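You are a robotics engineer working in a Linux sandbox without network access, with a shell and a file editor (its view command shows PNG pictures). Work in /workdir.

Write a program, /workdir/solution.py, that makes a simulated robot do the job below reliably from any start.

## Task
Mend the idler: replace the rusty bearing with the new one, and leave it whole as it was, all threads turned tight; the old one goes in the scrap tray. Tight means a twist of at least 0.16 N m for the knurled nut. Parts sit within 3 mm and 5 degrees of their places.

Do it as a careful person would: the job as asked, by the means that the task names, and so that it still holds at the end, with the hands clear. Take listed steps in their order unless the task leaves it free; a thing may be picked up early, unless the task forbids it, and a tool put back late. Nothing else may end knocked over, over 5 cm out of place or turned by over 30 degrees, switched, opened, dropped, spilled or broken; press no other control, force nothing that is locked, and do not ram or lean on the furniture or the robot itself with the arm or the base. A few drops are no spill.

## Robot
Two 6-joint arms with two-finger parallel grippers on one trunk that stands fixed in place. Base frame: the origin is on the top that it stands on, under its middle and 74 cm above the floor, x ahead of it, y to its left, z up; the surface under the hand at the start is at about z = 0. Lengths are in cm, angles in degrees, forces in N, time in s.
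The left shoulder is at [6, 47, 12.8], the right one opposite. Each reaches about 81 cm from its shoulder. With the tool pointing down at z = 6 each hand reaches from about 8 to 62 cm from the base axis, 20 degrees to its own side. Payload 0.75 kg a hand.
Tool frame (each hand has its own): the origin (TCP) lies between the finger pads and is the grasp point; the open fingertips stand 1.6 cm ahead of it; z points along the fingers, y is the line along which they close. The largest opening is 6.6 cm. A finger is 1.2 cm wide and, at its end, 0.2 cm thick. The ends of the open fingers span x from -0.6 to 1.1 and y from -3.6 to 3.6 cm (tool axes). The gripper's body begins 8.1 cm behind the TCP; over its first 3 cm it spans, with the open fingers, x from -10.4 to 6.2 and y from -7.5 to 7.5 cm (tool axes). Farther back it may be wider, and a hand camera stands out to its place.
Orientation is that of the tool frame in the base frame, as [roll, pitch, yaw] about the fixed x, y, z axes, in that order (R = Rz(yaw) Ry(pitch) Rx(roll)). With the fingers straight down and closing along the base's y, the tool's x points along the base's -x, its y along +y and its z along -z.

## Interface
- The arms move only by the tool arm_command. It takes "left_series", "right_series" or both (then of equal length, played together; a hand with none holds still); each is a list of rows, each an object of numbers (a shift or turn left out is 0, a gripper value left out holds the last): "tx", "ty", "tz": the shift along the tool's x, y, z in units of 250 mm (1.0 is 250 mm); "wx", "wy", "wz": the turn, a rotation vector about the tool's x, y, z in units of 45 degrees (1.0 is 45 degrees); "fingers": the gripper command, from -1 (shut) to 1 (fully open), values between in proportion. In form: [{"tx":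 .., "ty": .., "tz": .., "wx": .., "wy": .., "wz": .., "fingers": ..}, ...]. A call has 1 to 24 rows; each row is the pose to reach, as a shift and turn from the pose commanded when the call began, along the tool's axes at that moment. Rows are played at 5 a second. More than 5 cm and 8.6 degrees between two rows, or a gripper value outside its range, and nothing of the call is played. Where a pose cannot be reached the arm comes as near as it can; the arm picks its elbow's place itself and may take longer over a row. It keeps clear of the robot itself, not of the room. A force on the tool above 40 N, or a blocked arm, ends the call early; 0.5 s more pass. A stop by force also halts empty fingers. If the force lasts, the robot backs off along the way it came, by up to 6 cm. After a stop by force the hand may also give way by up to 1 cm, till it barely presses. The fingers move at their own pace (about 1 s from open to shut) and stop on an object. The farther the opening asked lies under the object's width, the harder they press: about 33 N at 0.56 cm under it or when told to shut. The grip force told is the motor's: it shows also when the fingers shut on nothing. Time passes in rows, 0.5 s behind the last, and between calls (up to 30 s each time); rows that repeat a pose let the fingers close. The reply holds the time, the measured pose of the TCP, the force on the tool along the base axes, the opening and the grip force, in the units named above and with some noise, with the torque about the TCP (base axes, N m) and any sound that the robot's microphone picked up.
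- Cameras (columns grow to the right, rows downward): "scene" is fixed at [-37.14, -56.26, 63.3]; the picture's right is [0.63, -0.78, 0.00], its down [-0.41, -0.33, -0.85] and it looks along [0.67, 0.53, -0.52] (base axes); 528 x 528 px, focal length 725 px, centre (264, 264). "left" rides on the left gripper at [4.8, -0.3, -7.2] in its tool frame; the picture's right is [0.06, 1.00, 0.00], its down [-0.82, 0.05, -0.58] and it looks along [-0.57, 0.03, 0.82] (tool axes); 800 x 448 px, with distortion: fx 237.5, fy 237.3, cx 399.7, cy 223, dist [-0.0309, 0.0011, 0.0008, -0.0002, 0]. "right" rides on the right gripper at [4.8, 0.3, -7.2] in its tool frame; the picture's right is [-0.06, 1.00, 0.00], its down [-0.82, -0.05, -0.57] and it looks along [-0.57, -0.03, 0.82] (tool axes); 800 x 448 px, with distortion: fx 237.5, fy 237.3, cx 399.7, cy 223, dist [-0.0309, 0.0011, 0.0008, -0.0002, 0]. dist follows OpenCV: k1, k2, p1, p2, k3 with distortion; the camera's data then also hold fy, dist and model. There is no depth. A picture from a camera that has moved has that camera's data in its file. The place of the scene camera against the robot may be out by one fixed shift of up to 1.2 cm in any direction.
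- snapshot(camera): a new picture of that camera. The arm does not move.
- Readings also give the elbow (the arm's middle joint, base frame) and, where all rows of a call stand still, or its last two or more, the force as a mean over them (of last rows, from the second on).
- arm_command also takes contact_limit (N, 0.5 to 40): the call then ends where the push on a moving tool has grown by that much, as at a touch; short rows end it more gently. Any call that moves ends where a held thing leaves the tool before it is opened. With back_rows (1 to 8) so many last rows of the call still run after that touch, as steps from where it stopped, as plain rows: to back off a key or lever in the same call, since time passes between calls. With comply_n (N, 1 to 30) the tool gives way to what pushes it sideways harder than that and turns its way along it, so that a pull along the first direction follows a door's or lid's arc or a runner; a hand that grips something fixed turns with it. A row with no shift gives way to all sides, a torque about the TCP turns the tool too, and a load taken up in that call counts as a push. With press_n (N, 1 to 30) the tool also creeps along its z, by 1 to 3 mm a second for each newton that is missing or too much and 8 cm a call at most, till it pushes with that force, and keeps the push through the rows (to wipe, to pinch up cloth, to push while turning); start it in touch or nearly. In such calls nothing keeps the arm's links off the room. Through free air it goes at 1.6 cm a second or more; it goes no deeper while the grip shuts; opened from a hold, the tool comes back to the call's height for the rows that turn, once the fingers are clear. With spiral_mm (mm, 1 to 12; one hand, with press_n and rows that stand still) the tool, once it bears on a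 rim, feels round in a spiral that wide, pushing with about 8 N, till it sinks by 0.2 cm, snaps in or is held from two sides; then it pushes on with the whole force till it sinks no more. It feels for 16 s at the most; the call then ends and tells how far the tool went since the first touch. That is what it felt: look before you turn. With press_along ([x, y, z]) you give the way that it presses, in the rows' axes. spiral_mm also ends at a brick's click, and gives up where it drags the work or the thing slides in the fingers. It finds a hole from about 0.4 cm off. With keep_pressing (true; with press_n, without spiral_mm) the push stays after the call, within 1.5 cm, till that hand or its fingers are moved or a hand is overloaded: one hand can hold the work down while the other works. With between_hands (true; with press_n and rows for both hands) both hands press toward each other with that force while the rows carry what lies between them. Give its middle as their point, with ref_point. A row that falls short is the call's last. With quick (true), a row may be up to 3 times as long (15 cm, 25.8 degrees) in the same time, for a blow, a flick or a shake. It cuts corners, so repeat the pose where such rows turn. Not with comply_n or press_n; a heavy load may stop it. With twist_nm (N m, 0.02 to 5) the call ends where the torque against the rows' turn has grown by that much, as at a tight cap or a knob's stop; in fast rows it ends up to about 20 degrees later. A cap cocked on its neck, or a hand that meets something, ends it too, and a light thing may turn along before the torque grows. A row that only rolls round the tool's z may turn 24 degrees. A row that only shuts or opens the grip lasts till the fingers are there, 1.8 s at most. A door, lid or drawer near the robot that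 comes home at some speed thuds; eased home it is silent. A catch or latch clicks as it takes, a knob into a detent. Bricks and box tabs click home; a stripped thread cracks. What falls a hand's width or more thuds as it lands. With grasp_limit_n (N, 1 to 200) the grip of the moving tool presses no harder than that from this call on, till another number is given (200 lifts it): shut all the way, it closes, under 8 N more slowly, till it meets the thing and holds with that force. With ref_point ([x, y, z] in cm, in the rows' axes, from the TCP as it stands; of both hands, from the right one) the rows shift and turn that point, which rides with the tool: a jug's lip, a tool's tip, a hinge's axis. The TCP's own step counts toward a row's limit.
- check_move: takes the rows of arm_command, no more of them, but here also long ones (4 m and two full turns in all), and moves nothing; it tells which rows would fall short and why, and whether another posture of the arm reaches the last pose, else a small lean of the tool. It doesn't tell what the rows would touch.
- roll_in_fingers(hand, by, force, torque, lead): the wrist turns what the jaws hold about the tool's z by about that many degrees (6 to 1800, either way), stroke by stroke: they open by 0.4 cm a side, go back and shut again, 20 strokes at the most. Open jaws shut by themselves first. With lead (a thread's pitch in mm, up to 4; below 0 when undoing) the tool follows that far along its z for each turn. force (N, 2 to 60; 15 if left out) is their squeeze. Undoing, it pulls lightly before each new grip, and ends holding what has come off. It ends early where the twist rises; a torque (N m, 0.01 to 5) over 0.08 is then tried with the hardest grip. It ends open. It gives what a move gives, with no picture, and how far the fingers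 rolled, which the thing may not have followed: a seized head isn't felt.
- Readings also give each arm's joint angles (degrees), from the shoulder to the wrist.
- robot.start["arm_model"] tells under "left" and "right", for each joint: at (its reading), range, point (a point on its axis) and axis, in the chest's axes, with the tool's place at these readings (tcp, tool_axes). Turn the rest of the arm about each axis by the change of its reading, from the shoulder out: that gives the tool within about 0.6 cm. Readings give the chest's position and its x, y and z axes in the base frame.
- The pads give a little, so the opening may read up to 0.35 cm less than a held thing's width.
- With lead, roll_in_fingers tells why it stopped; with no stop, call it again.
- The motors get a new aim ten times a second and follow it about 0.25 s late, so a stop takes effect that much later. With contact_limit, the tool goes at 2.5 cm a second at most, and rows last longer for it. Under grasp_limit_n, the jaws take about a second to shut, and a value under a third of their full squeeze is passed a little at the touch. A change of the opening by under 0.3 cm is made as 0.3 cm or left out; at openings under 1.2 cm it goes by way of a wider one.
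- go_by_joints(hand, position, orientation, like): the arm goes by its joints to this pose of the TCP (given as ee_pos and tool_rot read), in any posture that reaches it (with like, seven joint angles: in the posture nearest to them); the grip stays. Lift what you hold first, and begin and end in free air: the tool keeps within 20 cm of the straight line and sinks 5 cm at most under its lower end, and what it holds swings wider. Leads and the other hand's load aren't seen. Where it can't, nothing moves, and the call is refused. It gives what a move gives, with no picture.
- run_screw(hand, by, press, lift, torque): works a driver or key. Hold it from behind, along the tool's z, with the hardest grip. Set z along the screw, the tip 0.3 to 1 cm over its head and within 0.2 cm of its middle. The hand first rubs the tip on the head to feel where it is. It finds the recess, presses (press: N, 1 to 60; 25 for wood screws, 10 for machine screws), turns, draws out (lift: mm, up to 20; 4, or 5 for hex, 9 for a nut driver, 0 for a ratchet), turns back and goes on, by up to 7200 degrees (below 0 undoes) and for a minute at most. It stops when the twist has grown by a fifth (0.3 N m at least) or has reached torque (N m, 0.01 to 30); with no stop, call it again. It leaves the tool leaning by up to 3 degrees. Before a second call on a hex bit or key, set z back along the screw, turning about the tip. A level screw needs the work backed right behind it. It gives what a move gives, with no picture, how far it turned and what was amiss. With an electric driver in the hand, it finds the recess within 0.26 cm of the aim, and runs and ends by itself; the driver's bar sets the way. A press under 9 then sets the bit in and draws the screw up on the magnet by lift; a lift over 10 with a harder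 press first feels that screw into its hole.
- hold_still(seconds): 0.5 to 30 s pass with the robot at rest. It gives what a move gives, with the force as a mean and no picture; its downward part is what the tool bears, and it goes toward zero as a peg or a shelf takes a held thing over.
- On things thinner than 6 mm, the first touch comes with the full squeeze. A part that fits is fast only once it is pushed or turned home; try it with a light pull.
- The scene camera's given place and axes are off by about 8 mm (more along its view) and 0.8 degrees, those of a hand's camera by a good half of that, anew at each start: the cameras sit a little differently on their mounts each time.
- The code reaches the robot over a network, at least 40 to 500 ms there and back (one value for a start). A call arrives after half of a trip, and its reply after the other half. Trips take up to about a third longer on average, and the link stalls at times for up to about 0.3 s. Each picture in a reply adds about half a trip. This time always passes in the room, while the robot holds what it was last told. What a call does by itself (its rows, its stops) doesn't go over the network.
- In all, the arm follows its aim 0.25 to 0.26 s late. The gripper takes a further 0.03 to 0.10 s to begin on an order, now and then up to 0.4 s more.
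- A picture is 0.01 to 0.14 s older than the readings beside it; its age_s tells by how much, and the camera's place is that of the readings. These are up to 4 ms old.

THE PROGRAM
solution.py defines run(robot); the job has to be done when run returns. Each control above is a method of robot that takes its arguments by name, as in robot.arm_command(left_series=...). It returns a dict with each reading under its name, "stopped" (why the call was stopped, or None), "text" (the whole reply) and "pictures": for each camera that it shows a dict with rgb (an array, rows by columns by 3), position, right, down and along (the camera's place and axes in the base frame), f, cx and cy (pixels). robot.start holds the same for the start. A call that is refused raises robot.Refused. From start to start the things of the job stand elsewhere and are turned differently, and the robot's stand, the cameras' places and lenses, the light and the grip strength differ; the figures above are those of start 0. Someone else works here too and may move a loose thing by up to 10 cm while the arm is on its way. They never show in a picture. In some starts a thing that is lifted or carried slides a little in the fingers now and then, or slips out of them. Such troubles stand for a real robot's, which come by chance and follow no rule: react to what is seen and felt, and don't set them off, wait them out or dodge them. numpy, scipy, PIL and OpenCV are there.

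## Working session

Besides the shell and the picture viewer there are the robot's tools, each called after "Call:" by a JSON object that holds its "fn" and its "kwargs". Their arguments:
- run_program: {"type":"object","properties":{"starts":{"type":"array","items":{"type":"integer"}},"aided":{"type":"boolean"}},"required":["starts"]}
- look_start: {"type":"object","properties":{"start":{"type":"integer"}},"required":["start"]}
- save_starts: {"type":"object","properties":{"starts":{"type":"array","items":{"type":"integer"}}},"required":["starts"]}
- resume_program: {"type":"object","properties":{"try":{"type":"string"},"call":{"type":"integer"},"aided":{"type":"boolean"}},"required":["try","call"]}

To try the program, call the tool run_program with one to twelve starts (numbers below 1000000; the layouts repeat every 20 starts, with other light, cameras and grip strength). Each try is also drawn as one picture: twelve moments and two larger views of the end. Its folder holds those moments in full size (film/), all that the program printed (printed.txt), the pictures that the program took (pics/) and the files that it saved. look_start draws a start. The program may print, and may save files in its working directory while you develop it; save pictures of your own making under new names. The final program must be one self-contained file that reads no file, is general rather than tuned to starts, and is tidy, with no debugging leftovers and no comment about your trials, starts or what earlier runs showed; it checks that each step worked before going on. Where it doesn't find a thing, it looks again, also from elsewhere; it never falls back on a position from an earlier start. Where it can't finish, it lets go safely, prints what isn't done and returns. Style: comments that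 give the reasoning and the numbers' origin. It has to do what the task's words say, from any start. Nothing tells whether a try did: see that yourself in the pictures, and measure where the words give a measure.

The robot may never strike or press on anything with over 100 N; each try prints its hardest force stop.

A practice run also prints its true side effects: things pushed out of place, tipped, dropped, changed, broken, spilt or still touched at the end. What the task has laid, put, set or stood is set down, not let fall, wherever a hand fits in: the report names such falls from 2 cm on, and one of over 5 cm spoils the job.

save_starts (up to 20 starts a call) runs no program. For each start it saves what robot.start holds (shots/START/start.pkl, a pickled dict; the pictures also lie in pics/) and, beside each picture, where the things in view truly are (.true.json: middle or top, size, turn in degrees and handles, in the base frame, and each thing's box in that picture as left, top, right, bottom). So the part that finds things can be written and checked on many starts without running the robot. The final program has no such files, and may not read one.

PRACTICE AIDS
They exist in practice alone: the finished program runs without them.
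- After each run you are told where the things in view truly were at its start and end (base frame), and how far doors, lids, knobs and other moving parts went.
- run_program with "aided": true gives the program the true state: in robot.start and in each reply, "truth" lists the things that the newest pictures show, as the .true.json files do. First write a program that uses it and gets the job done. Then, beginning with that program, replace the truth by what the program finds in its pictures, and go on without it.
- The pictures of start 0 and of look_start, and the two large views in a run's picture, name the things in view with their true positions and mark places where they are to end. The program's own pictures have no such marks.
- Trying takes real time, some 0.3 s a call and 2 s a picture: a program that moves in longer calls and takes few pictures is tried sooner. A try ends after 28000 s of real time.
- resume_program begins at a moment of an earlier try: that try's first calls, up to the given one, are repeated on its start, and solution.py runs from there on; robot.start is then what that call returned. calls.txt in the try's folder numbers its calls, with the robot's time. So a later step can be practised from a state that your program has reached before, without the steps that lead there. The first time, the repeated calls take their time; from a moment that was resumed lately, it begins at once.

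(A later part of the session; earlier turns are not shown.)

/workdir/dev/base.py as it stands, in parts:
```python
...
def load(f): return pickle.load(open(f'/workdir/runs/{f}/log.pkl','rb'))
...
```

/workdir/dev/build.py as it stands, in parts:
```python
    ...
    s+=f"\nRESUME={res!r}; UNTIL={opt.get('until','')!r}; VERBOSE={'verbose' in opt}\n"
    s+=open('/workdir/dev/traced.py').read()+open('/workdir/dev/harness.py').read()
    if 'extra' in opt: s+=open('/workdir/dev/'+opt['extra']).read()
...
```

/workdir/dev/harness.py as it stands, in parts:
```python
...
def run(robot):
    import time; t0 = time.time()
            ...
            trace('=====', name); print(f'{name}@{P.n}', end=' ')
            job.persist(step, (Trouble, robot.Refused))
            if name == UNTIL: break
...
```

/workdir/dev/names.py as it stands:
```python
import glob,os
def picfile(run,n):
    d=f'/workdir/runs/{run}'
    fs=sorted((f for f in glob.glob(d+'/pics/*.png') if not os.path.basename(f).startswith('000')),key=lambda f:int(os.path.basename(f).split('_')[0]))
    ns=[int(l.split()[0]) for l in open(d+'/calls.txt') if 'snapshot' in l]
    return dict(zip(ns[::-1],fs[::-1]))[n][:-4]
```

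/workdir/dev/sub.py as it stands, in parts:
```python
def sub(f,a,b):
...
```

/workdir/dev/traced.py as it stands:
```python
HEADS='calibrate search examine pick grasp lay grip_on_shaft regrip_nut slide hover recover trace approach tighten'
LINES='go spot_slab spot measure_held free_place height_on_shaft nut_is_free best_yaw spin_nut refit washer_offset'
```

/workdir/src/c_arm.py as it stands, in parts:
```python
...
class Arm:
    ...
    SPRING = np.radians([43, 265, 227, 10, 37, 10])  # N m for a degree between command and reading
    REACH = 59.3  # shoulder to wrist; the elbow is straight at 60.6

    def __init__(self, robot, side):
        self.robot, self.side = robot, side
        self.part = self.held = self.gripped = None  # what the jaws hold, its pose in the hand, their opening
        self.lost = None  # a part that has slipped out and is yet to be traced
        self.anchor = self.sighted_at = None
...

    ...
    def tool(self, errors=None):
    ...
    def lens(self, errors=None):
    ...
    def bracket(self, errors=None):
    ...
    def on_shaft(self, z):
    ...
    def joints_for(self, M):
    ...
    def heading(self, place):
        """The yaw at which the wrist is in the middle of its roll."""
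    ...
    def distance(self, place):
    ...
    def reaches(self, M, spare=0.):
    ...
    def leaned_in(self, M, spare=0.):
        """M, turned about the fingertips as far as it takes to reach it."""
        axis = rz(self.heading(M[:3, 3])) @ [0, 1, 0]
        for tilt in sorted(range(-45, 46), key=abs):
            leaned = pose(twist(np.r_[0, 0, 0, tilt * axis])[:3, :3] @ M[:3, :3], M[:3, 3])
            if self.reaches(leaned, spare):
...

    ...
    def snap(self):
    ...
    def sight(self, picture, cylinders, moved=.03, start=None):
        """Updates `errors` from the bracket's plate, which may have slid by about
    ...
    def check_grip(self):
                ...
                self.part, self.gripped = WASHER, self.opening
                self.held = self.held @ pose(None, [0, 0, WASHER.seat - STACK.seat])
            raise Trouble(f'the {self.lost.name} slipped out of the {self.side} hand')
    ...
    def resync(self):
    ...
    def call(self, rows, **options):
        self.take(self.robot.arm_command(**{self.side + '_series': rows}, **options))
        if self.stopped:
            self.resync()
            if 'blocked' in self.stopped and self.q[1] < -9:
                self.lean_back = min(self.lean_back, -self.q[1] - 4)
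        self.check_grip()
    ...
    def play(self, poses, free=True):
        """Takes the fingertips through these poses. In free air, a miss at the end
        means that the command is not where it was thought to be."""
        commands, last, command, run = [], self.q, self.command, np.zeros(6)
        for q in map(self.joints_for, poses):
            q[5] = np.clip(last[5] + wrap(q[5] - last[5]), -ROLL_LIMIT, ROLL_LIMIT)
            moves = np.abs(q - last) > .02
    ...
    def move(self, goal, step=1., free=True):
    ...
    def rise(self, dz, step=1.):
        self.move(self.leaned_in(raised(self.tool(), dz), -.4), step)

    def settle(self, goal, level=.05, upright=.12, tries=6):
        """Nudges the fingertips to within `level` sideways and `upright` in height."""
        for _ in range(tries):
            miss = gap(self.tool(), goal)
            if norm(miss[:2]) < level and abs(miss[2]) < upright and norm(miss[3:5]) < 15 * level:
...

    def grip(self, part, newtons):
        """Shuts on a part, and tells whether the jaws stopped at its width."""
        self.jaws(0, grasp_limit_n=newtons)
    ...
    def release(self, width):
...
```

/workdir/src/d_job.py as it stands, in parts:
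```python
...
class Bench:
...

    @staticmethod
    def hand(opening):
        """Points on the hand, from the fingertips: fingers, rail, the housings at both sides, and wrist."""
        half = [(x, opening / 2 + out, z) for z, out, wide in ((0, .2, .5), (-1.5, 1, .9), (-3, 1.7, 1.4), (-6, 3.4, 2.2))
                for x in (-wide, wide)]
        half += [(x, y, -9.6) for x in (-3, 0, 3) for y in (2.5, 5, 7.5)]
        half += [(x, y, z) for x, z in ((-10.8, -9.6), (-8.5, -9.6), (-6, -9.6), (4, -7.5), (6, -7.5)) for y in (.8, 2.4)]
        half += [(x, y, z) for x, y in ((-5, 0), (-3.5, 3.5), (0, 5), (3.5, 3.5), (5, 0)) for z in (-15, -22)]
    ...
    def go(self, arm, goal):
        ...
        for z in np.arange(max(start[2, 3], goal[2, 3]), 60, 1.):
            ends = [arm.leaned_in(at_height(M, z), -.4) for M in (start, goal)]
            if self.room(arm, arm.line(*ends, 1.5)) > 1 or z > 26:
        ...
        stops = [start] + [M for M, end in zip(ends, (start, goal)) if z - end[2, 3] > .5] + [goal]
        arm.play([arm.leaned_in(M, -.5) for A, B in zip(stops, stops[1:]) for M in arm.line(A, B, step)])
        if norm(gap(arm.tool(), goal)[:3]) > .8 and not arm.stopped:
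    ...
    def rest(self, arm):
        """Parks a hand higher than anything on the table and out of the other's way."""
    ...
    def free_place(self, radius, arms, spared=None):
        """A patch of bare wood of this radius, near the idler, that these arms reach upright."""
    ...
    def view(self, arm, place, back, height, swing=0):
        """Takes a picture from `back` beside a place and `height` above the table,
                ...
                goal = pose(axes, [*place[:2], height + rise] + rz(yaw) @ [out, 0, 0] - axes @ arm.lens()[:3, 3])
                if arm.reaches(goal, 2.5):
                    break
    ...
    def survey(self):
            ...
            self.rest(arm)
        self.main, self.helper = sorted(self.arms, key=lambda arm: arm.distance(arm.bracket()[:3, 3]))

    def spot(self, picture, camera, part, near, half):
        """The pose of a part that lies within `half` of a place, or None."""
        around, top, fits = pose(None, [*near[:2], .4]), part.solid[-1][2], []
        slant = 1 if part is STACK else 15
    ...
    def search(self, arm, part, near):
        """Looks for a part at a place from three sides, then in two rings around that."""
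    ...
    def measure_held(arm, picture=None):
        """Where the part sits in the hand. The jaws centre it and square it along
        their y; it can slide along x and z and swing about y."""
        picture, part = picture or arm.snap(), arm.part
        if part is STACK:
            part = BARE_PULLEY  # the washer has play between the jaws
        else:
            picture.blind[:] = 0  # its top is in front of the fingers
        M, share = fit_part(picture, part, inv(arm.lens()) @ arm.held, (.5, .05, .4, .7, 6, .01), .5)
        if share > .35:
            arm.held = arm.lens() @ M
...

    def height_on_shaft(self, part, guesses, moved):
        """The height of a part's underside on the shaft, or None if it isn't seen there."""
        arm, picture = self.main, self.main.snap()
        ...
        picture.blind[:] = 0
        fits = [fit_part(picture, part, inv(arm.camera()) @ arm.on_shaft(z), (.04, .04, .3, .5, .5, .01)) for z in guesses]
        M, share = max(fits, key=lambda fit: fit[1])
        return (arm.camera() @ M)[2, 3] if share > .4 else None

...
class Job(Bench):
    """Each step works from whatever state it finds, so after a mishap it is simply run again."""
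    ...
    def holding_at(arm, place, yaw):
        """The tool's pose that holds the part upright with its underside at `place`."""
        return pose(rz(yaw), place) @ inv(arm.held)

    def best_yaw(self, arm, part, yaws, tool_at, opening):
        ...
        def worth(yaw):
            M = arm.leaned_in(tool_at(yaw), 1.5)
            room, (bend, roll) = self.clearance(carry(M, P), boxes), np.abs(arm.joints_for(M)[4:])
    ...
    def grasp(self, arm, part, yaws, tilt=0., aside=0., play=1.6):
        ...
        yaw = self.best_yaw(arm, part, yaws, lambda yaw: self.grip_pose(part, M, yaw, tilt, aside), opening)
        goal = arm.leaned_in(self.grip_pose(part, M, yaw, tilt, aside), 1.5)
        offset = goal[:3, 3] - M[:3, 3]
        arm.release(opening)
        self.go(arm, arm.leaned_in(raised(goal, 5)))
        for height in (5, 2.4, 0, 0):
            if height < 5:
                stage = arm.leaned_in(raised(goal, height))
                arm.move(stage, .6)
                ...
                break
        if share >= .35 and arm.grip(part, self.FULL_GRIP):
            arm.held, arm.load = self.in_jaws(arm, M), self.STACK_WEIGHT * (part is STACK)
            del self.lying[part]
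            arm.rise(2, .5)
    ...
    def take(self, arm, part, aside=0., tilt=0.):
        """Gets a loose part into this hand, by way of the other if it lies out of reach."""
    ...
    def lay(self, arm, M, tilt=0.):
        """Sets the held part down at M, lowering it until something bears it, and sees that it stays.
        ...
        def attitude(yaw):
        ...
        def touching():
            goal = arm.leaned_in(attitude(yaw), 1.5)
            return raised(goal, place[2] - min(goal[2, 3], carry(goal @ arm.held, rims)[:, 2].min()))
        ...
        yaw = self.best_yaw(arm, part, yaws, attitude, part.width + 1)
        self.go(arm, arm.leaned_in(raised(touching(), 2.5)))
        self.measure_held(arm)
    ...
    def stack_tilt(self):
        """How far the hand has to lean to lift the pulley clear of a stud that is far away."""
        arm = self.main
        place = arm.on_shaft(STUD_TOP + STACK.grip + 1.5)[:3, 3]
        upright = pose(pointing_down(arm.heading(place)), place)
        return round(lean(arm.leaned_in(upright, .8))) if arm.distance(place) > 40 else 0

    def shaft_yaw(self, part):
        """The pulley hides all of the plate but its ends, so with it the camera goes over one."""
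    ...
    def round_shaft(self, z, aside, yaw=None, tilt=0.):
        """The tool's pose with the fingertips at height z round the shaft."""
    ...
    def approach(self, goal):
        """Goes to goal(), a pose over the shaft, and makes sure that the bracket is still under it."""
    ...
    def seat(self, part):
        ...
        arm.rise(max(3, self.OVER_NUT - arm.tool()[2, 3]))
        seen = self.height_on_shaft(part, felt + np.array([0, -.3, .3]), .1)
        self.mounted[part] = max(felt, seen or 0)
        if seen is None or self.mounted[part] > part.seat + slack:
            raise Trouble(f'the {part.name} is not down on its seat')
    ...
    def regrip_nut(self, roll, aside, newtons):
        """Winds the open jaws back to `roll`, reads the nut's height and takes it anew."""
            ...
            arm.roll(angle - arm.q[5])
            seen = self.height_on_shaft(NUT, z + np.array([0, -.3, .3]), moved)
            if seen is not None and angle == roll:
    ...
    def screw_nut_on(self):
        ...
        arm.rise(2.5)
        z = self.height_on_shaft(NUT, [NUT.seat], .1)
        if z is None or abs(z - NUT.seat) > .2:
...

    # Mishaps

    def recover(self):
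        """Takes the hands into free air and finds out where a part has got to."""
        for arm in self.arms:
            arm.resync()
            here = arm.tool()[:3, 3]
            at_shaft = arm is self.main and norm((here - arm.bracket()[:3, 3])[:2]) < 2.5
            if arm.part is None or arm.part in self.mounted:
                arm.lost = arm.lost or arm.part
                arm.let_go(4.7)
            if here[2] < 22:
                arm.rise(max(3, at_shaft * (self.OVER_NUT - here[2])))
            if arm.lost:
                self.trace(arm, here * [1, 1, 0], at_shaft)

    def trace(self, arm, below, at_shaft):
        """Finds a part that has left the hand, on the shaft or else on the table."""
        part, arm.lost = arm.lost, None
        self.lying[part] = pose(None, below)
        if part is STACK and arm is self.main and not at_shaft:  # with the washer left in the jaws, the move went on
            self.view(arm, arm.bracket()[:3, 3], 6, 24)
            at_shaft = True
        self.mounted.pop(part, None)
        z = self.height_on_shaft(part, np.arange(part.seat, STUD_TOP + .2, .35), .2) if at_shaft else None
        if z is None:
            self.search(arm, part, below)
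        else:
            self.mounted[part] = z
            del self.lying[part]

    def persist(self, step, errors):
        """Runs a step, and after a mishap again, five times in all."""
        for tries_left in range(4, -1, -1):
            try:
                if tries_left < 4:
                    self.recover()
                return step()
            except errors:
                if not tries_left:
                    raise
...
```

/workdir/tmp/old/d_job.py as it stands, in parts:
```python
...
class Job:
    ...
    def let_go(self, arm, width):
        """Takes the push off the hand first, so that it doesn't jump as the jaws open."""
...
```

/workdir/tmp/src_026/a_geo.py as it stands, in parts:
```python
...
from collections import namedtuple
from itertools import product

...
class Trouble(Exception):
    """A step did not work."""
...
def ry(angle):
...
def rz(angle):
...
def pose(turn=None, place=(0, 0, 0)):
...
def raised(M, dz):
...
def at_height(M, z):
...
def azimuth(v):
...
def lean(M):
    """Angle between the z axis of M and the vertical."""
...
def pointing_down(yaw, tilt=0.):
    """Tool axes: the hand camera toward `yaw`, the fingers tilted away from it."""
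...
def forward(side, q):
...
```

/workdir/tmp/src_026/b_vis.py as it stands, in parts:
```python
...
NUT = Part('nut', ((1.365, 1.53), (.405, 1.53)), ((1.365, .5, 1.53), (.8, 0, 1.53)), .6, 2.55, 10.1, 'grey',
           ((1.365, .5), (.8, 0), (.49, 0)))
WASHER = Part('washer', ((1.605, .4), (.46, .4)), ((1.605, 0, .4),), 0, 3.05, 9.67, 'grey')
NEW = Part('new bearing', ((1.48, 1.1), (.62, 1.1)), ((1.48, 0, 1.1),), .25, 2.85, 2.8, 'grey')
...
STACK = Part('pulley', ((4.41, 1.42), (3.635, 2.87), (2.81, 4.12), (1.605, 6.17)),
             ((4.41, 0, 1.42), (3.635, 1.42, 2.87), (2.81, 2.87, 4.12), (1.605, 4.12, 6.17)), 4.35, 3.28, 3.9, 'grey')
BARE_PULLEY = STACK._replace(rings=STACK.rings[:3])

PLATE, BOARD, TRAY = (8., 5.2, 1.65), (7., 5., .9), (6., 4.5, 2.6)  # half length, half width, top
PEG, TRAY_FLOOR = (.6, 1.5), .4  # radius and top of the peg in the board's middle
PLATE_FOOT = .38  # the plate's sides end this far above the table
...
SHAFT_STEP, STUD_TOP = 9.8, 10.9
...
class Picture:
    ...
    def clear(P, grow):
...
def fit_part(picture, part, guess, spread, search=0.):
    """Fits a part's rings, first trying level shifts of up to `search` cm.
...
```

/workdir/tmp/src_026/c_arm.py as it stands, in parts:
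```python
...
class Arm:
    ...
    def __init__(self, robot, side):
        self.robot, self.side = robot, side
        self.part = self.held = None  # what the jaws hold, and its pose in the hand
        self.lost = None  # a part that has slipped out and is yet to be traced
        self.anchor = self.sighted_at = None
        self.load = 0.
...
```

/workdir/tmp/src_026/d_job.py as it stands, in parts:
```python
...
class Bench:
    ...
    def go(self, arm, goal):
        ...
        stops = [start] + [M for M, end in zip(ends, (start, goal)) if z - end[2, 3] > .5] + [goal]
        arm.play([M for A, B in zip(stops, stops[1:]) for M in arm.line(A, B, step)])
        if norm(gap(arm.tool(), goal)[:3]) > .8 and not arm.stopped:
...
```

```bash
cd /workdir && python3 - <<'EOF'
exec(open('/workdir/dev/sub.py').read())
sub('b','''BARE_PULLEY = STACK._replace(rings=STACK.rings[:3])
''','''BARE_PULLEY = STACK._replace(rings=STACK.rings[:3])
# Between the jaws the washer has play, and the new bearing is near enough to show its chamfers.
WHEN_HELD = {STACK: BARE_PULLEY, NEW: NEW._replace(rings=((1.445, 1.1), (.66, 1.1)))}
''')
sub('c','''REACH = 59.3  # shoulder to wrist; the elbow is straight at 60.6''','''REACH = 59.7  # shoulder to wrist; nearer to 60.6, where the elbow is straight, fine moves go astray''')
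sub('c','''        self.part = self.held = self.gripped = None  # what the jaws hold, its pose in the hand, their opening
''','''        self.part = self.held = None  # what the jaws hold, and its pose in the hand
        self.first_opening = self.first_held = None  # as they were when the jaws shut
''')
s=open('/workdir/src/c_arm.py').read().replace('self.gripped','self.first_opening'); open('/workdir/src/c_arm.py','w').write(s)
sub('c','''                self.held = self.held @ pose(''','''                self.held = self.first_held = self.held @ pose(''')
sub('c','''        self.part, self.first_opening = part if abs(self.opening - part.width) < .3 else None, self.opening
        return self.part is not None
''','''        if abs(self.opening - part.width) > .3:
            return False
        # The jaws centre the part and square it along their y.
        D = inv(self.tool()) @ M
        self.held = pose(np.diag([1., -1, -1]) @ ry(azimuth([-D[2, 2], D[0, 2]])), D[:3, 3] * [1, 0, 1])
        self.part, self.first_opening, self.first_held = part, self.opening, self.held
        return True
''')
sub('c','''    def grip(self, part, newtons):
        """Shuts on a part, and''','''    def grip(self, part, M, newtons):
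        """Shuts on a part at M, and''')
sub('d','''    @staticmethod
    def in_jaws(arm, M):
        """The pose in the hand of a part that was at M when the jaws shut on it."""
        D = inv(arm.tool()) @ M
        return pose(np.diag([1., -1, -1]) @ ry(azimuth([-D[2, 2], D[0, 2]])), D[:3, 3] * [1, 0, 1])

''','')
sub('d','''arm.grip(part, self.FULL_GRIP):
            arm.held, arm.load = self.in_jaws(arm, M), self.STACK_WEIGHT * (part is STACK)
''','''arm.grip(part, M, self.FULL_GRIP):
            arm.load = self.STACK_WEIGHT * (part is STACK)
''')
sub('d','''        arm = self.main
        if not arm.grip(part, newtons):
            raise Trouble(f'the jaws missed the {part.name}')
        arm.held = self.in_jaws(arm, arm.on_shaft(self.mounted[part]))
''','''        if not self.main.grip(part, self.main.on_shaft(self.mounted[part]), newtons):
            self.main.lost = part
            raise Trouble(f'the jaws missed the {part.name}')
''')
sub('c','''        axis = rz(self.heading(M[:3, 3])) @ [0, 1, 0]
        for tilt in sorted(range(-45, 46), key=abs):
''','''        axis = rz(self.heading(M[:3, 3])) @ [0, 1 if self.distance(M[:3, 3]) > 35 else -1, 0]
        for tilt in np.arange(0, 46, .25):
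''')
sub('c','''        for q in map(self.joints_for, poses):
''','''        for M in poses:
            q = self.joints_for(self.leaned_in(M))
''')
sub('c','''        """Takes the fingertips through these poses. In free air, a miss at the end
        means that the command is not where it was thought to be."""''','''        """Takes the fingertips through these poses, leaning the hand where it must. In free
        air, a miss at the end means that the command is not where it was thought to be."""''')
sub('c','''        self.move(self.leaned_in(raised(self.tool(), dz), -.4), step)''','''        self.move(raised(self.tool(), dz), step)''')
sub('c','''        for _ in range(tries):
            miss = gap''','''        goal = self.leaned_in(goal)
        for _ in range(tries):
            miss = gap''')
sub('d','''arm.leaned_in(at_height(M, z), -.4)''','''arm.leaned_in(at_height(M, z))''')
sub('d','''[arm.leaned_in(M, -.5) for A, B''','''[M for A, B''')
s=open('/workdir/src/d_job.py').read()
s=s.replace('arm.reaches(goal, 2.5)','arm.reaches(goal, 3)').replace('tool_at(yaw), 1.5)','tool_at(yaw), 2)').replace('aside), 1.5)','aside), 2)').replace('attitude(yaw), 1.5)','attitude(yaw), 2)')
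s=s.replace('arm.leaned_in(raised(goal, 5))','raised(goal, 5)').replace('arm.leaned_in(raised(goal, height))','raised(goal, height)').replace('arm.leaned_in(raised(touching(), 2.5))','raised(touching(), 2.5)')
open('/workdir/src/d_job.py','w').write(s)
sub('d','''        upright = pose(pointing_down(arm.heading(place)), place)
        return round(lean(arm.leaned_in(upright, .8))) if arm.distance(place) > 40 else 0
''','''        return round(lean(arm.leaned_in(pose(pointing_down(arm.heading(place)), place), 1.2)))
''')
sub('d','''key=lambda arm: arm.distance(arm.bracket()[:3, 3]))
''','''key=lambda arm: arm.distance(arm.bracket()[:3, 3]))
        # Over the shaft the hand has to stay upright, however far that folds the arm.
        upright = self.main.on_shaft(18) @ pose(pointing_down(0))
        self.main.lean_back = max(self.main.lean_back, 2 - self.main.joints_for(upright)[1])
''')
sub('d','''        """The tool's pose that holds the part upright with its underside at `place`."""
        return pose(rz(yaw), place) @ inv(arm.held)
''','''        """The tool's pose that holds the part with its underside at `place`, as upright as the reach allows."""
        M = arm.leaned_in(pose(rz(yaw), place) @ inv(arm.held)) @ arm.held
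        return pose(M[:3, :3], place) @ inv(arm.held)
''')
sub('d','''        """Where the part sits in the hand. The jaws centre it and square it along
        their y; it can slide along x and z and swing about y."""
        picture, part = picture or arm.snap(), arm.part
        if part is STACK:
            part = BARE_PULLEY  # the washer has play between the jaws
        else:
            picture.blind[:] = 0  # its top is in front of the fingers
        M, share = fit_part(picture, part, inv(arm.lens()) @ arm.held, (.5, .05, .4, .7, 6, .01), .5)
''','''        """Where the part sits in the hand: it can slide along x and z, and swing about y."""
        picture, part = picture or arm.snap(), WHEN_HELD.get(arm.part, arm.part)
        if arm.part is not STACK:
            picture.blind[:] = 0  # its top is in front of the fingers
        M, share = fit_part(picture, part, inv(arm.lens()) @ arm.first_held, (.5, .05, .4, .7, 1.5, .01), .5)
''')
sub('d','''        seen = self.height_on_shaft(part, felt + np.array([0, -.3, .3]), .1)
        self.mounted[part] = max(felt, seen or 0)
''','''        seen = self.height_on_shaft(part, .1)
        self.mounted[part] = max(felt, seen or 0, part.seat)
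''')
sub('d','''    def height_on_shaft(self, part, guesses, moved):
''','''    def height_on_shaft(self, part, moved):
''')
sub('d','''(.04, .04, .3, .5, .5, .01)) for z in guesses]
''','''(.04, .04, .3, .5, .5, .01))
                for z in np.arange(part.seat, STUD_TOP + .2, .3)]
''')
sub('d','''self.height_on_shaft(NUT, z + np.array([0, -.3, .3]), moved)''','''self.height_on_shaft(NUT, moved)''')
sub('d','''self.height_on_shaft(NUT, [NUT.seat], .1)''','''self.height_on_shaft(NUT, .1)''')
sub('d','''self.height_on_shaft(part, np.arange(part.seat, STUD_TOP + .2, .35), .2)''','''self.height_on_shaft(part, .2)''')
EOF
grep -n "leaned_in\|reaches(" src/*.py; dev/tr.sh 027_start5 108 150 "move\(|settle|sighted|TRUE (step|end|flang|scrap|spares|rusty)" 150
```

```text
src/c_arm.py:77:    def reaches(self, M, spare=0.):
src/c_arm.py:82:    def leaned_in(self, M, spare=0.):
src/c_arm.py:87:            if self.reaches(leaned, spare):
src/c_arm.py:185:            q = self.joints_for(self.leaned_in(M))
src/c_arm.py:220:        goal = self.leaned_in(goal)
src/d_job.py:93:            ends = [arm.leaned_in(at_height(M, z)) for M in (start, goal)]
src/d_job.py:135:                if arm.reaches(goal, 3):
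src/d_job.py:137:            if arm.reaches(goal, 3) and self.room(arm, [goal]) > 1.5 and not arm.behind_post(goal[:3, 3]):
src/d_job.py:338:        M = arm.leaned_in(pose(rz(yaw), place) @ inv(arm.held)) @ arm.held
src/d_job.py:347:            M = arm.leaned_in(tool_at(yaw), 2)
src/d_job.py:359:        goal = arm.leaned_in(self.grip_pose(part, M, yaw, tilt, aside), 2)
src/d_job.py:459:            goal = arm.leaned_in(attitude(yaw), 2)
src/d_job.py:487:        return round(lean(arm.leaned_in(pose(pointing_down(arm.heading(place)), place), 1.2)))
108 . tip [0.08 -0.43 11.5] l1.0 q5 -166 open 2.52 Mz -0.03 part [-0.04 -0.16 10.95]/0.7 F [-6.8 7.4 -6.8]
109 . tip [0.08 -0.43 11.51] l1.0 q5 -166 open 2.52 Mz -0.03 part [-0.04 -0.16 10.96]/0.7 F [-6.8 7.3 -7.1]
110 . tip [0.08 -0.43 11.51] l1.0 q5 -166 open 2.52 Mz -0.01 part [-0.04 -0.16 10.96]/0.7 F [-6.4 6.8 -6.4]
111 . tip [0.08 -0.43 11.51] l1.0 q5 -166 open 2.52 Mz -0.03 part [-0.04 -0.16 10.96]/0.7 F [-5.97 7.25 -6.46]
112 . tip [0.05 -0.43 11.48] l1.1 q5 -166 open 2.52 Mz 0.07 part [-0.07 -0.16 10.94]/0.7 F [13.1 -16.2 3.9]
112 nut_is_free() = False tip [0.05 -0.43 11.48] l1.1 q5 -166 open 2.52 Mz 0.07 part [-0.07 -0.16 10.94]/0.7 
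115 roll(331.66) = 331.32 tip [0.32 -0.1 11.42] l0.7 q5 166 open 4.01 Mz 0.08 
116 TRUE knurled nut [41.0, 4.7, 11.6] 0 116.0
116 height_on_shaft(nut, [10.91 10.61 11.21], 0.05) = 10.85 tip [0.32 -0.08 11.45] l0.7 q5 166 open 4.01 Mz 0.08 
123 grip(nut, 18) = True tip [0.45 -0.43 12.18] l1.9 q5 166 open 2.55 Mz 0.04 part [0.21 -0.26 11.63]/1.6 
123 < regrip_nut tip [0.45 -0.43 12.18] l1.9 q5 166 open 2.55 Mz 0.04 part [-0.05 -0.06 10.85]/0.5 
124 . tip [0.2 -0.62 12.] l1.9 q5 -166 open 2.52 Mz -0.04 part [-0.03 -0.05 10.67]/0.4 F [1.6 -3.1 -4.5]
124 roll(-332, 20) = -331.33 tip [0.2 -0.62 12.] l1.9 q5 -166 open 2.52 Mz -0.04 part [-0.03 -0.05 10.67]/0.4 
124 spin_nut(-1) = True tip [0.2 -0.62 12.] l1.9 q5 -166 open 2.52 Mz -0.04 part [-0.03 -0.05 10.67]/0.4 
125 . tip [0.18 -0.65 12.14] l2.0 q5 -165 open 2.52 Mz 0.01 part [-0.05 -0.09 10.81]/0.4 F [-8. 9.6 -6.3]
126 . tip [0.2 -0.67 12.41] l2.1 q5 -165 open 2.52 Mz 0.08 part [-0.03 -0.11 11.08]/0.4 F [-8.2 11.2 -7.7]
127 TROUBLE the nut slipped out of the left hand
127 STOPPED stopped in row 2 (left hand): the held thing left the tool; the commanded pose is now the measured one F [-7.6, 9.2, -4.2]
130 move tip [0.07 -0.51 16.01] l5.1 q5 -166 open 4.69 Mz -0.01 
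131 TRUE knurled nut [41.0, 4.7, 11.6] 0 83.0
131 height_on_shaft(nut, [10.1 10.45 10.8], 0.20) = 10.78 tip [0.13 -0.48 15.95] l5.0 q5 -166 open 4.69 Mz -0.01 
131 < trace tip [0.13 -0.48 15.95] l5.0 q5 -166 open 4.69 Mz -0.01 
133 < recover tip [0.13 -0.48 15.95] l5.0 q5 -166 open 4.69 Mz -0.01 
136 go tip [-0.1 0.07 14.15] l3.4 q5 -2 open 3.84 Mz 0.02 
137 < approach = pic tip [-0.07 0.03 14.15] l3.4 q5 -2 open 3.84 Mz 0.02 
142 move tip [0.03 -0.1 11.04] l0.3 q5 -3 open 3.84 Mz 0.01 
146 grip(nut, 200) = True tip [-0.06 0.08 11.33] l0.4 q5 -2 open 2.58 Mz -0.04 part [0.36 -0.43 10.02]/1.6 
146 < grip_on_shaft tip [-0.06 0.08 11.33] l0.4 q5 -2 open 2.58 Mz -0.04 part [0. 0. 10.78]/0.3 
147 . tip [-0.18 -0.1 11.37] l0.3 q5 -52 open 2.58 Mz -0.04 part [-0.08 -0.09 10.83]/0.0 F [0.6 -1.6 0.2]
147 roll(-50, 3) = -49.64 tip [-0.18 -0.1 11.37] l0.3 q5 -52 open 2.58 Mz -0.04 part [-0.08 -0.09 10.83]/0.0 
```

```bash
cd /workdir && python3 - <<'EOF'
exec(open('/workdir/dev/base.py').read())
for c in load('027_start5')['calls']:
    if 107<=c['n']<=123: print(c['n'],c['q'][[0,1,2,4]],(c['qc']-c['q'])[[0,1,2,4]],c['way'][[0,1,2,4]],forward('left',c['q'])[:3,3],np.round(c['F']))
import re
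# settle residuals before nut grips: tip z minus nut z, per run
for run in sorted(glob.glob('/workdir/runs/02[57]*/trace.txt')):
    tr=open(run).read(); out=[]; z=None; cnt=[]
    for l in tr.split('\n'):
        m=re.search(r'^ *(\d+).*height_on_shaft\(nut.*\) = (\d\S+)',l)
        if m: z=float(m[2]); n0=int(m[1])
        m=re.search(r'^ *(\d+).*< regrip_nut.*?tip \[(.*?)\]',l)
        if m and z: out.append(float(m[2].split()[2])-z-.6); cnt.append(int(m[1])-n0-1)
    if out: print(run.split('/')[-2],len(out),'dz max',np.round([min(out),max(out)],2),'nudges',np.mean(cnt).round(1),'full',sum(c>=6 for c in cnt))
EOF
```

```text
107 [-49.86  46.42  36.74  99.93] [ 0.13 -1.16 -1.05  0.39] [-0.   -0.54  1.   -1.  ] [41.51  5.59 12.8 ] [ 5. -4. -1.]
108 [-49.88  46.6   36.32 100.16] [ 0.02 -1.48 -0.87  0.11] [-0.    0.65 -1.    1.  ] [41.52  5.55 12.84] [-7.  7. -7.]
109 [-49.88  46.6   36.29 100.19] [ 0.   -1.28 -1.26  0.33] [ 0.    0.66 -1.    1.  ] [41.52  5.55 12.85] [-7.  7. -7.]
110 [-49.88  46.6   36.29 100.19] [ 0.   -1.27 -1.28  0.35] [ 0.    0.67 -1.    1.  ] [41.52  5.55 12.85] [-6.  7. -6.]
111 [-49.88  46.6   36.29 100.19] [ 0.   -1.27 -1.28  0.35] [ 0.    0.67 -1.    1.  ] [41.52  5.55 12.85] [-6.  7. -6.]
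112 [-49.86  46.54  36.46 100.1 ] [-0.01 -1.98 -0.06 -0.17] [ 0.   -0.51  1.   -1.  ] [41.49  5.55 12.82] [ 13. -16.   4.]
113 [-49.87  46.39  36.75  99.9 ] [-0.01 -1.83 -0.34  0.03] [ 0.   -0.51  1.   -1.  ] [41.45  5.53 12.82] [ 12. -15.   3.]
114 [-49.85  46.41  36.73 100.03] [-0.03 -1.85 -0.33 -0.1 ] [ 0.   -0.51  1.   -1.  ] [41.61  5.72 12.81] [-4.  4. -5.]
115 [-49.88  46.4   36.84 100.03] [ 0.   -1.84 -0.43 -0.1 ] [ 0.   -0.51  1.   -1.  ] [41.6   5.75 12.77] [-1.  2. -3.]
117 [-49.88  46.41  36.5  100.39] [ 0.01 -1.85 -0.09 -0.47] [ 0.   -0.51  1.   -1.  ] [41.41  5.63 12.93] [-7.  8. -6.]
118 [-49.86  46.24  37.44  99.45] [-0.01 -1.69 -0.75  0.07] [ 0.   -0.51  1.   -1.  ] [41.5   5.63 12.6 ] [ 7. -8.  1.]
119 [-49.86  46.29  37.39  99.51] [-0.01 -1.73 -0.7   0.01] [ 0.   -0.51  1.   -1.  ] [41.55  5.68 12.59] [ 13. -16.   4.]
120 [-49.88  46.31  37.34  99.61] [ 0.   -2.45 -0.65 -0.1 ] [ 0. -1.  1. -1.] [41.6   5.75 12.6 ] [ 5. -6. -4.]
121 [-49.86  46.33  37.28  99.73] [-0.02 -2.59 -0.59 -0.21] [ 0. -1.  1. -1.] [41.46  5.66 12.61] [ 7. -7. -3.]
122 [-49.89  46.51  35.94 100.05] [ 0.01 -2.78 -0.29 -0.53] [ 0. -1. -1. -1.] [41.72  5.53 13.11] [ 1. -2. -6.]
123 [-49.94  46.4   35.47 100.2 ] [ 0.06 -2.67  0.19 -0.69] [ 0. -1. -1. -1.] [41.71  5.42 13.46] [ 6. -7. -2.]
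025_start13 16 dz max [-0.11  0.18] nudges 1.8 full 0
025_start14 14 dz max [-0.14  0.11] nudges 1.1 full 0
025_start15 14 dz max [-0.15  0.05] nudges 1.7 full 0
025_start16 14 dz max [-0.12  0.1 ] nudges 2.1 full 2
025_start17 14 dz max [-0.19  0.18] nudges 1.7 full 0
025_start18 14 dz max [-0.18  0.19] nudges 1.5 full 0
025_start19 7 dz max [-0.12  0.12] nudges 1.7 full 0
027_start12 14 dz max [-0.15  0.12] nudges 1.0 full 0
027_start14 14 dz max [-0.13  0.14] nudges 1.8 full 0
027_start18 15 dz max [-0.21  0.3 ] nudges 2.0 full 1
027_start19 14 dz max [-0.1   0.21] nudges 2.1 full 2
027_start5 9 dz max [-0.08  0.73] nudges 2.2 full 2
027_start7 16 dz max [-0.14  0.09] nudges 1.5 full 0
```

```bash
cd /workdir && python3 - <<'EOF'
exec(open('/workdir/dev/sub.py').read())
s=open('/workdir/src/d_job.py').read()
a=s.index("    # Mishaps")
s=s[:a]+'''    # Mishaps

    def back_off(self, arm):
        """Takes a hand up into free air, without any part that is still on the shaft."""
        arm.resync()
        here = arm.tool()[:3, 3]
        if arm.part is None or arm.part in self.mounted:
            arm.lost = arm.lost or arm.part
            arm.let_go(4.7)
        if arm.lost:
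            self.lying.setdefault(arm.lost, pose(None, here * [1, 1, 0]))
        if here[2] < 22:
            at_shaft = norm((here - self.main.bracket()[:3, 3])[:2]) < 3
            arm.rise(max(3, at_shaft * (self.OVER_NUT - here[2])))

    def recover(self):
        """Frees the hands and finds out where a part has got to: on the shaft, or else on the table."""
        for arm in self.arms:
            self.back_off(arm)
            part, z = arm.lost, None
            if part and arm is self.main:
                self.view(arm, arm.bracket()[:3, 3], 6, 23)
                z = self.height_on_shaft(part, .2)
            if z is not None:
                self.mounted[part] = z
                del self.lying[part]
            elif part:
                self.mounted.pop(part, None)
                self.search(arm, part, self.lying[part][:3, 3])
            arm.lost = None

    def persist(self, step):
        """Runs a step, and after a mishap again, five times in all."""
        for tries_left in range(4, -1, -1):
            try:
                if tries_left < 4:
                    self.recover()
                return step()
            except Trouble:
                if not tries_left:
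                    raise

    def give_up(self, arm):
        """Sets down whatever the hand holds and takes it away."""
        for _ in range(3):
            with suppress(Trouble):
                self.back_off(arm)
                if arm.part:
                    self.lay(arm, self.free_place(arm.part.solid[0][0] + 3, [arm]))
                return self.rest(arm)
        print(f'The {arm.side} hand is not clear.')


def run(robot):
    job = Job(robot)
    steps = job.steps()
    for k, (_, step) in enumerate(steps):
        try:
            job.persist(step)
        except Trouble as trouble:
            print(f'Stopped because {trouble}. Not done: {", ".join(name for name, _ in steps[k:])}.')
            for arm in job.arms:
                job.give_up(arm)
            return
    print('The idler has its new bearing, the nut is tight and the rusty bearing is in the scrap tray.')
'''
open('/workdir/src/d_job.py','w').write(s)
sub('a','from itertools','from contextlib import suppress\nfrom itertools')
sub('c','''        self.take(self.robot.arm_command(**{self.side + '_series': rows}, **options))
''','''        try:
            self.take(self.robot.arm_command(**{self.side + '_series': rows}, **options))
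        except self.robot.Refused as refusal:
            raise Trouble(f'a move was refused ({refusal})') from refusal
''')
sub('c','upright=.12, tries=6):','upright=.12):')
sub('c','for _ in range(tries):','for _ in range(9):')
h=open('/workdir/dev/harness.py').read().replace("job.persist(step, (Trouble, robot.Refused))","job.persist(step)"); open('/workdir/dev/harness.py','w').write(h)
EOF
sed -i "s/recover trace approach/recover approach/" dev/traced.py; python3 dev/build.py verbose; ls dev/exp*; cat dev/exp11.py | head -40
```

```text
dev/exp1.py
dev/exp10.py
dev/exp11.py
dev/exp12.py
dev/exp2.py
dev/exp3.py
dev/exp4.py
dev/exp5.py
dev/exp6.py
dev/exp7.py
dev/exp8.py
dev/exp9.py

_tpo = Job.take_pulley_off
def _drops(self):
    Job.take_pulley_off = _tpo
    arm = self.main
    if STACK in self.mounted:
        self.draw_off(STACK)
        P = self.free_place(7.4, [arm], self.free_place(5, self.arms))[:3, 3]
        self.go(arm, self.holding_at(arm, P + [0, 0, 12.2], arm.heading(P)))
        arm.part = None
        arm.call([dict(fingers=1.) for i in range(4)]); arm.load = 0; arm.resync()
        self.lying[STACK] = pose(None, P)
    self.put_pulley_back()
Job.take_pulley_off = _drops
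```

```bash
cd /workdir && cat > dev/exp13.py <<'EOF'

_tpo = Job.take_pulley_off
def _washer_only(self):
    arm = self.main
    if not hasattr(self, 'faked') and norm(arm.bracket()[:2, 3] - [32.6, 11.2]) < 2.5:
        self.faked = 1
        arm.release(4.6)
        self.approach(lambda: self.round_shaft(13, .12, self.shaft_yaw(STACK)))
        arm.move(self.round_shaft(9.15, .12), .4); self.sight(arm); arm.settle(self.round_shaft(9.15, .12), .08, .1)
        arm.grip(WASHER, arm.on_shaft(WASHER.seat), 200)
        arm.rise(3.5, .3)
        arm.part, arm.first_opening = STACK, 3.25
        arm.held = arm.held @ pose(None, [0, 0, STACK.seat - WASHER.seat])
        del self.mounted[STACK]
    _tpo(self)
Job.take_pulley_off = _washer_only
EOF
python3 dev/build.py verbose extra=exp13.py
```

```text
(no output)
```

Call:
{"fn": "run_program", "kwargs": {"starts": [19,5,0,1,2], "aided": true}}

```text
start 19: the program ran to its end; ended at 1044 s after 627 calls; force stops 0; side effects: none; picture: runs/028_start19/film.png
truly, at the start (base frame, cm): idler bracket middle [32.6, 11.2, 5.5], turned -132.0 degrees; new bearing middle [33.8, 39.5, 1.5], turned -139.0 degrees; step pulley middle [32.6, 11.2, 6.4], turned -132.0 degrees; flanged bush middle [32.6, 11.2, 8.4], turned -132.0 degrees; end washer middle [32.6, 11.2, 9.9], turned -132.0 degrees; knurled nut middle [32.6, 11.2, 10.9], turned -132.0 degrees; scrap top [34.6, -28.9, 0.4], turned -61.0 degrees; spares board middle [31.9, 36.9, 0.8], turned -104.0 degrees; pulley leaflet middle [54.4, 9.7, 13.3], turned -90.0 degrees; scrap tray middle [34.6, -28.9, 1.3], turned -61.0 degrees
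truly, at the end (base frame, cm): idler bracket middle [32.6, 11.2, 5.5], turned -132.0 degrees; step pulley middle [32.7, 11.2, 6.4], turned -146.0 degrees; flanged bush middle [32.7, 11.2, 8.4], turned -146.0 degrees; end washer middle [32.7, 11.2, 9.9], turned -177.0 degrees; knurled nut middle [32.6, 11.2, 10.9], turned 38.0 degrees; rusty bearing middle [34.3, -28.7, 1.0], turned 171.0 degrees; scrap top [34.6, -28.9, 0.4], turned -61.0 degrees; spares board middle [31.9, 36.9, 0.8], turned -104.0 degrees; scrap tray middle [34.6, -28.9, 1.3], turned -61.0 degrees; pulley leaflet middle [54.4, 9.7, 13.3], turned -90.0 degrees
survey@0 nutoff@32 stackoff@123 [136: the pulley slipped out of the left hand] [203: the pulley slipped out of the left hand] scrap@294 newon@381 stackon@440 nuton@500 rest@626 DONE 627 1043.7 left wall 2683 cpu 15

start 5: the program ran to its end; ended at 875 s after 532 calls; force stops 0; side effects: none; picture: runs/028_start5/film.png
truly, at the start (base frame, cm): idler bracket middle [41.0, 4.7, 5.5], turned -57.0 degrees; new bearing middle [38.3, 35.3, 1.5], turned -165.0 degrees; step pulley middle [41.0, 4.7, 6.4], turned -57.0 degrees; flanged bush middle [41.0, 4.7, 8.4], turned -57.0 degrees; end washer middle [41.0, 4.7, 9.9], turned -57.0 degrees; knurled nut middle [41.0, 4.7, 10.9], turned -57.0 degrees; scrap top [42.2, -27.1, 0.4], turned -122.0 degrees; scrap tray middle [42.2, -27.1, 1.3], turned -122.0 degrees; pulley leaflet middle [62.3, 1.2, 13.3], turned -87.0 degrees; spares board middle [38.6, 37.6, 0.8], turned -123.0 degrees
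truly, at the end (base frame, cm): idler bracket middle [40.8, 5.2, 5.5], turned -57.0 degrees; step pulley middle [40.8, 5.2, 6.4], turned -53.0 degrees; flanged bush middle [40.8, 5.2, 8.4], turned -53.0 degrees; end washer middle [40.8, 5.2, 9.9], turned -53.0 degrees; knurled nut middle [40.8, 5.2, 10.9], turned 112.0 degrees; rusty bearing middle [42.2, -27.2, 1.0], turned -113.0 degrees; scrap top [42.2, -27.1, 0.4], turned -122.0 degrees; spares board middle [38.6, 37.6, 0.8], turned -123.0 degrees; scrap tray middle [42.2, -27.1, 1.3], turned -122.0 degrees
survey@0 nutoff@32 stackoff@125 scrap@181 newon@281 stackon@348 nuton@420 rest@530 DONE 532 875.0 left wall 2396 cpu 12

start 0: the program ran to its end; ended at 970 s after 511 calls; force stops 0; side effects: none; picture: runs/028_start0/film.png
truly, at the start (base frame, cm): idler bracket middle [22.5, -7.5, 5.5], turned -139.0 degrees; new bearing middle [33.2, 19.4, 1.1], turned -25.0 degrees; step pulley middle [22.5, -7.5, 6.4], turned -139.0 degrees; flanged bush middle [22.5, -7.5, 8.4], turned -139.0 degrees; end washer middle [22.5, -7.5, 9.9], turned -139.0 degrees; knurled nut middle [22.5, -7.5, 10.9], turned -139.0 degrees; scrap top [28.3, -32.2, 0.4], turned -126.0 degrees; scrap tray middle [28.3, -32.2, 1.3], turned -126.0 degrees; spares board middle [28.1, 24.3, 0.8], turned -98.0 degrees; pulley leaflet middle [48.4, -5.3, 13.3], turned -92.0 degrees
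truly, at the end (base frame, cm): idler bracket middle [22.5, -7.5, 5.5], turned -139.0 degrees; new bearing middle [22.6, -7.5, 3.4], turned -5.0 degrees; step pulley middle [22.5, -7.5, 6.4], turned -140.0 degrees; flanged bush middle [22.5, -7.5, 8.4], turned -140.0 degrees; end washer middle [22.5, -7.5, 9.9], turned -140.0 degrees; knurled nut middle [22.5, -7.5, 10.9], turned 11.0 degrees; rusty bearing middle [28.6, -32.3, 1.0], turned -175.0 degrees; scrap top [28.3, -32.2, 0.4], turned -126.0 degrees; scrap tray middle [28.3, -32.2, 1.3], turned -126.0 degrees; spares board middle [28.1, 24.3, 0.8], turned -98.0 degrees; pulley leaflet middle [48.4, -5.3, 13.3], turned -92.0 degrees
survey@0 nutoff@31 stackoff@113 scrap@160 newon@211 [277: the new bearing slipped out of the right hand] stackon@348 nuton@408 rest@510 DONE 511 969.5 right wall 2553 cpu 13

start 1: the program ran to its end; ended at 806 s after 461 calls; force stops 0; side effects: none; picture: runs/028_start1/film.png
truly, at the start (base frame, cm): idler bracket middle [21.3, 5.1, 5.5], turned -130.0 degrees; new bearing middle [40.4, 29.0, 1.5], turned -142.0 degrees; step pulley middle [21.3, 5.1, 6.4], turned -130.0 degrees; flanged bush middle [21.3, 5.1, 8.4], turned -130.0 degrees; end washer middle [21.3, 5.1, 9.9], turned -130.0 degrees; knurled nut middle [21.3, 5.1, 10.9], turned -130.0 degrees; scrap top [32.1, -24.5, 0.4], turned -89.0 degrees; scrap tray middle [32.1, -24.5, 1.3], turned -89.0 degrees; pulley leaflet middle [55.7, -0.7, 13.3], turned -97.0 degrees; spares board middle [42.7, 35.7, 0.8], turned -86.0 degrees
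truly, at the end (base frame, cm): idler bracket middle [21.3, 5.1, 5.5], turned -130.0 degrees; step pulley middle [21.3, 5.1, 6.4], turned -131.0 degrees; flanged bush middle [21.3, 5.1, 8.4], turned -131.0 degrees; end washer middle [21.3, 5.1, 9.9], turned -131.0 degrees; knurled nut middle [21.3, 5.1, 10.9], turned 48.0 degrees; rusty bearing middle [32.5, -24.5, 1.0], turned -95.0 degrees; scrap top [32.1, -24.5, 0.4], turned -89.0 degrees; spares board middle [42.7, 35.7, 0.8], turned -86.0 degrees; scrap tray middle [32.1, -24.5, 1.3], turned -89.0 degrees
survey@0 nutoff@33 stackoff@103 scrap@147 newon@234 stackon@288 nuton@348 rest@460 DONE 461 806.2 left wall 2088 cpu 12

start 2: the program ran to its end; ended at 933 s after 534 calls; force stops 0; side effects: none; picture: runs/028_start2/film.png
truly, at the start (base frame, cm): idler bracket middle [19.1, -6.1, 5.5], turned -112.0 degrees; new bearing middle [27.9, 32.7, 1.5], turned 116.0 degrees; step pulley middle [19.1, -6.1, 6.4], turned -112.0 degrees; end washer middle [19.1, -6.1, 9.9], turned -112.0 degrees; knurled nut middle [19.1, -6.1, 10.9], turned -112.0 degrees; scrap top [23.8, -25.4, 0.4], turned -63.0 degrees; scrap tray middle [23.8, -25.4, 1.3], turned -63.0 degrees; spares board middle [27.3, 38.4, 0.8], turned -67.0 degrees; pulley leaflet middle [45.4, 4.1, 13.3], turned -94.0 degrees
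truly, at the end (base frame, cm): idler bracket middle [19.1, -6.1, 5.5], turned -111.0 degrees; new bearing middle [19.1, -6.1, 3.4], turned 145.0 degrees; step pulley middle [19.1, -6.1, 6.4], turned -112.0 degrees; end washer middle [19.1, -6.1, 9.9], turned -111.0 degrees; knurled nut middle [19.1, -6.1, 10.9], turned 145.0 degrees; rusty bearing middle [24.0, -25.3, 1.0], turned -133.0 degrees; scrap top [23.8, -25.4, 0.4], turned -63.0 degrees; spares board middle [27.3, 38.4, 0.8], turned -67.0 degrees; scrap tray middle [23.8, -25.4, 1.3], turned -63.0 degrees; pulley leaflet middle [45.4, 4.1, 13.3], turned -94.0 degrees
survey@0 nutoff@31 [84: the nut slipped out of the right hand] stackoff@128 scrap@181 newon@233 stackon@344 nuton@410 rest@533 DONE 534 933.1 right wall 2474 cpu 13
```

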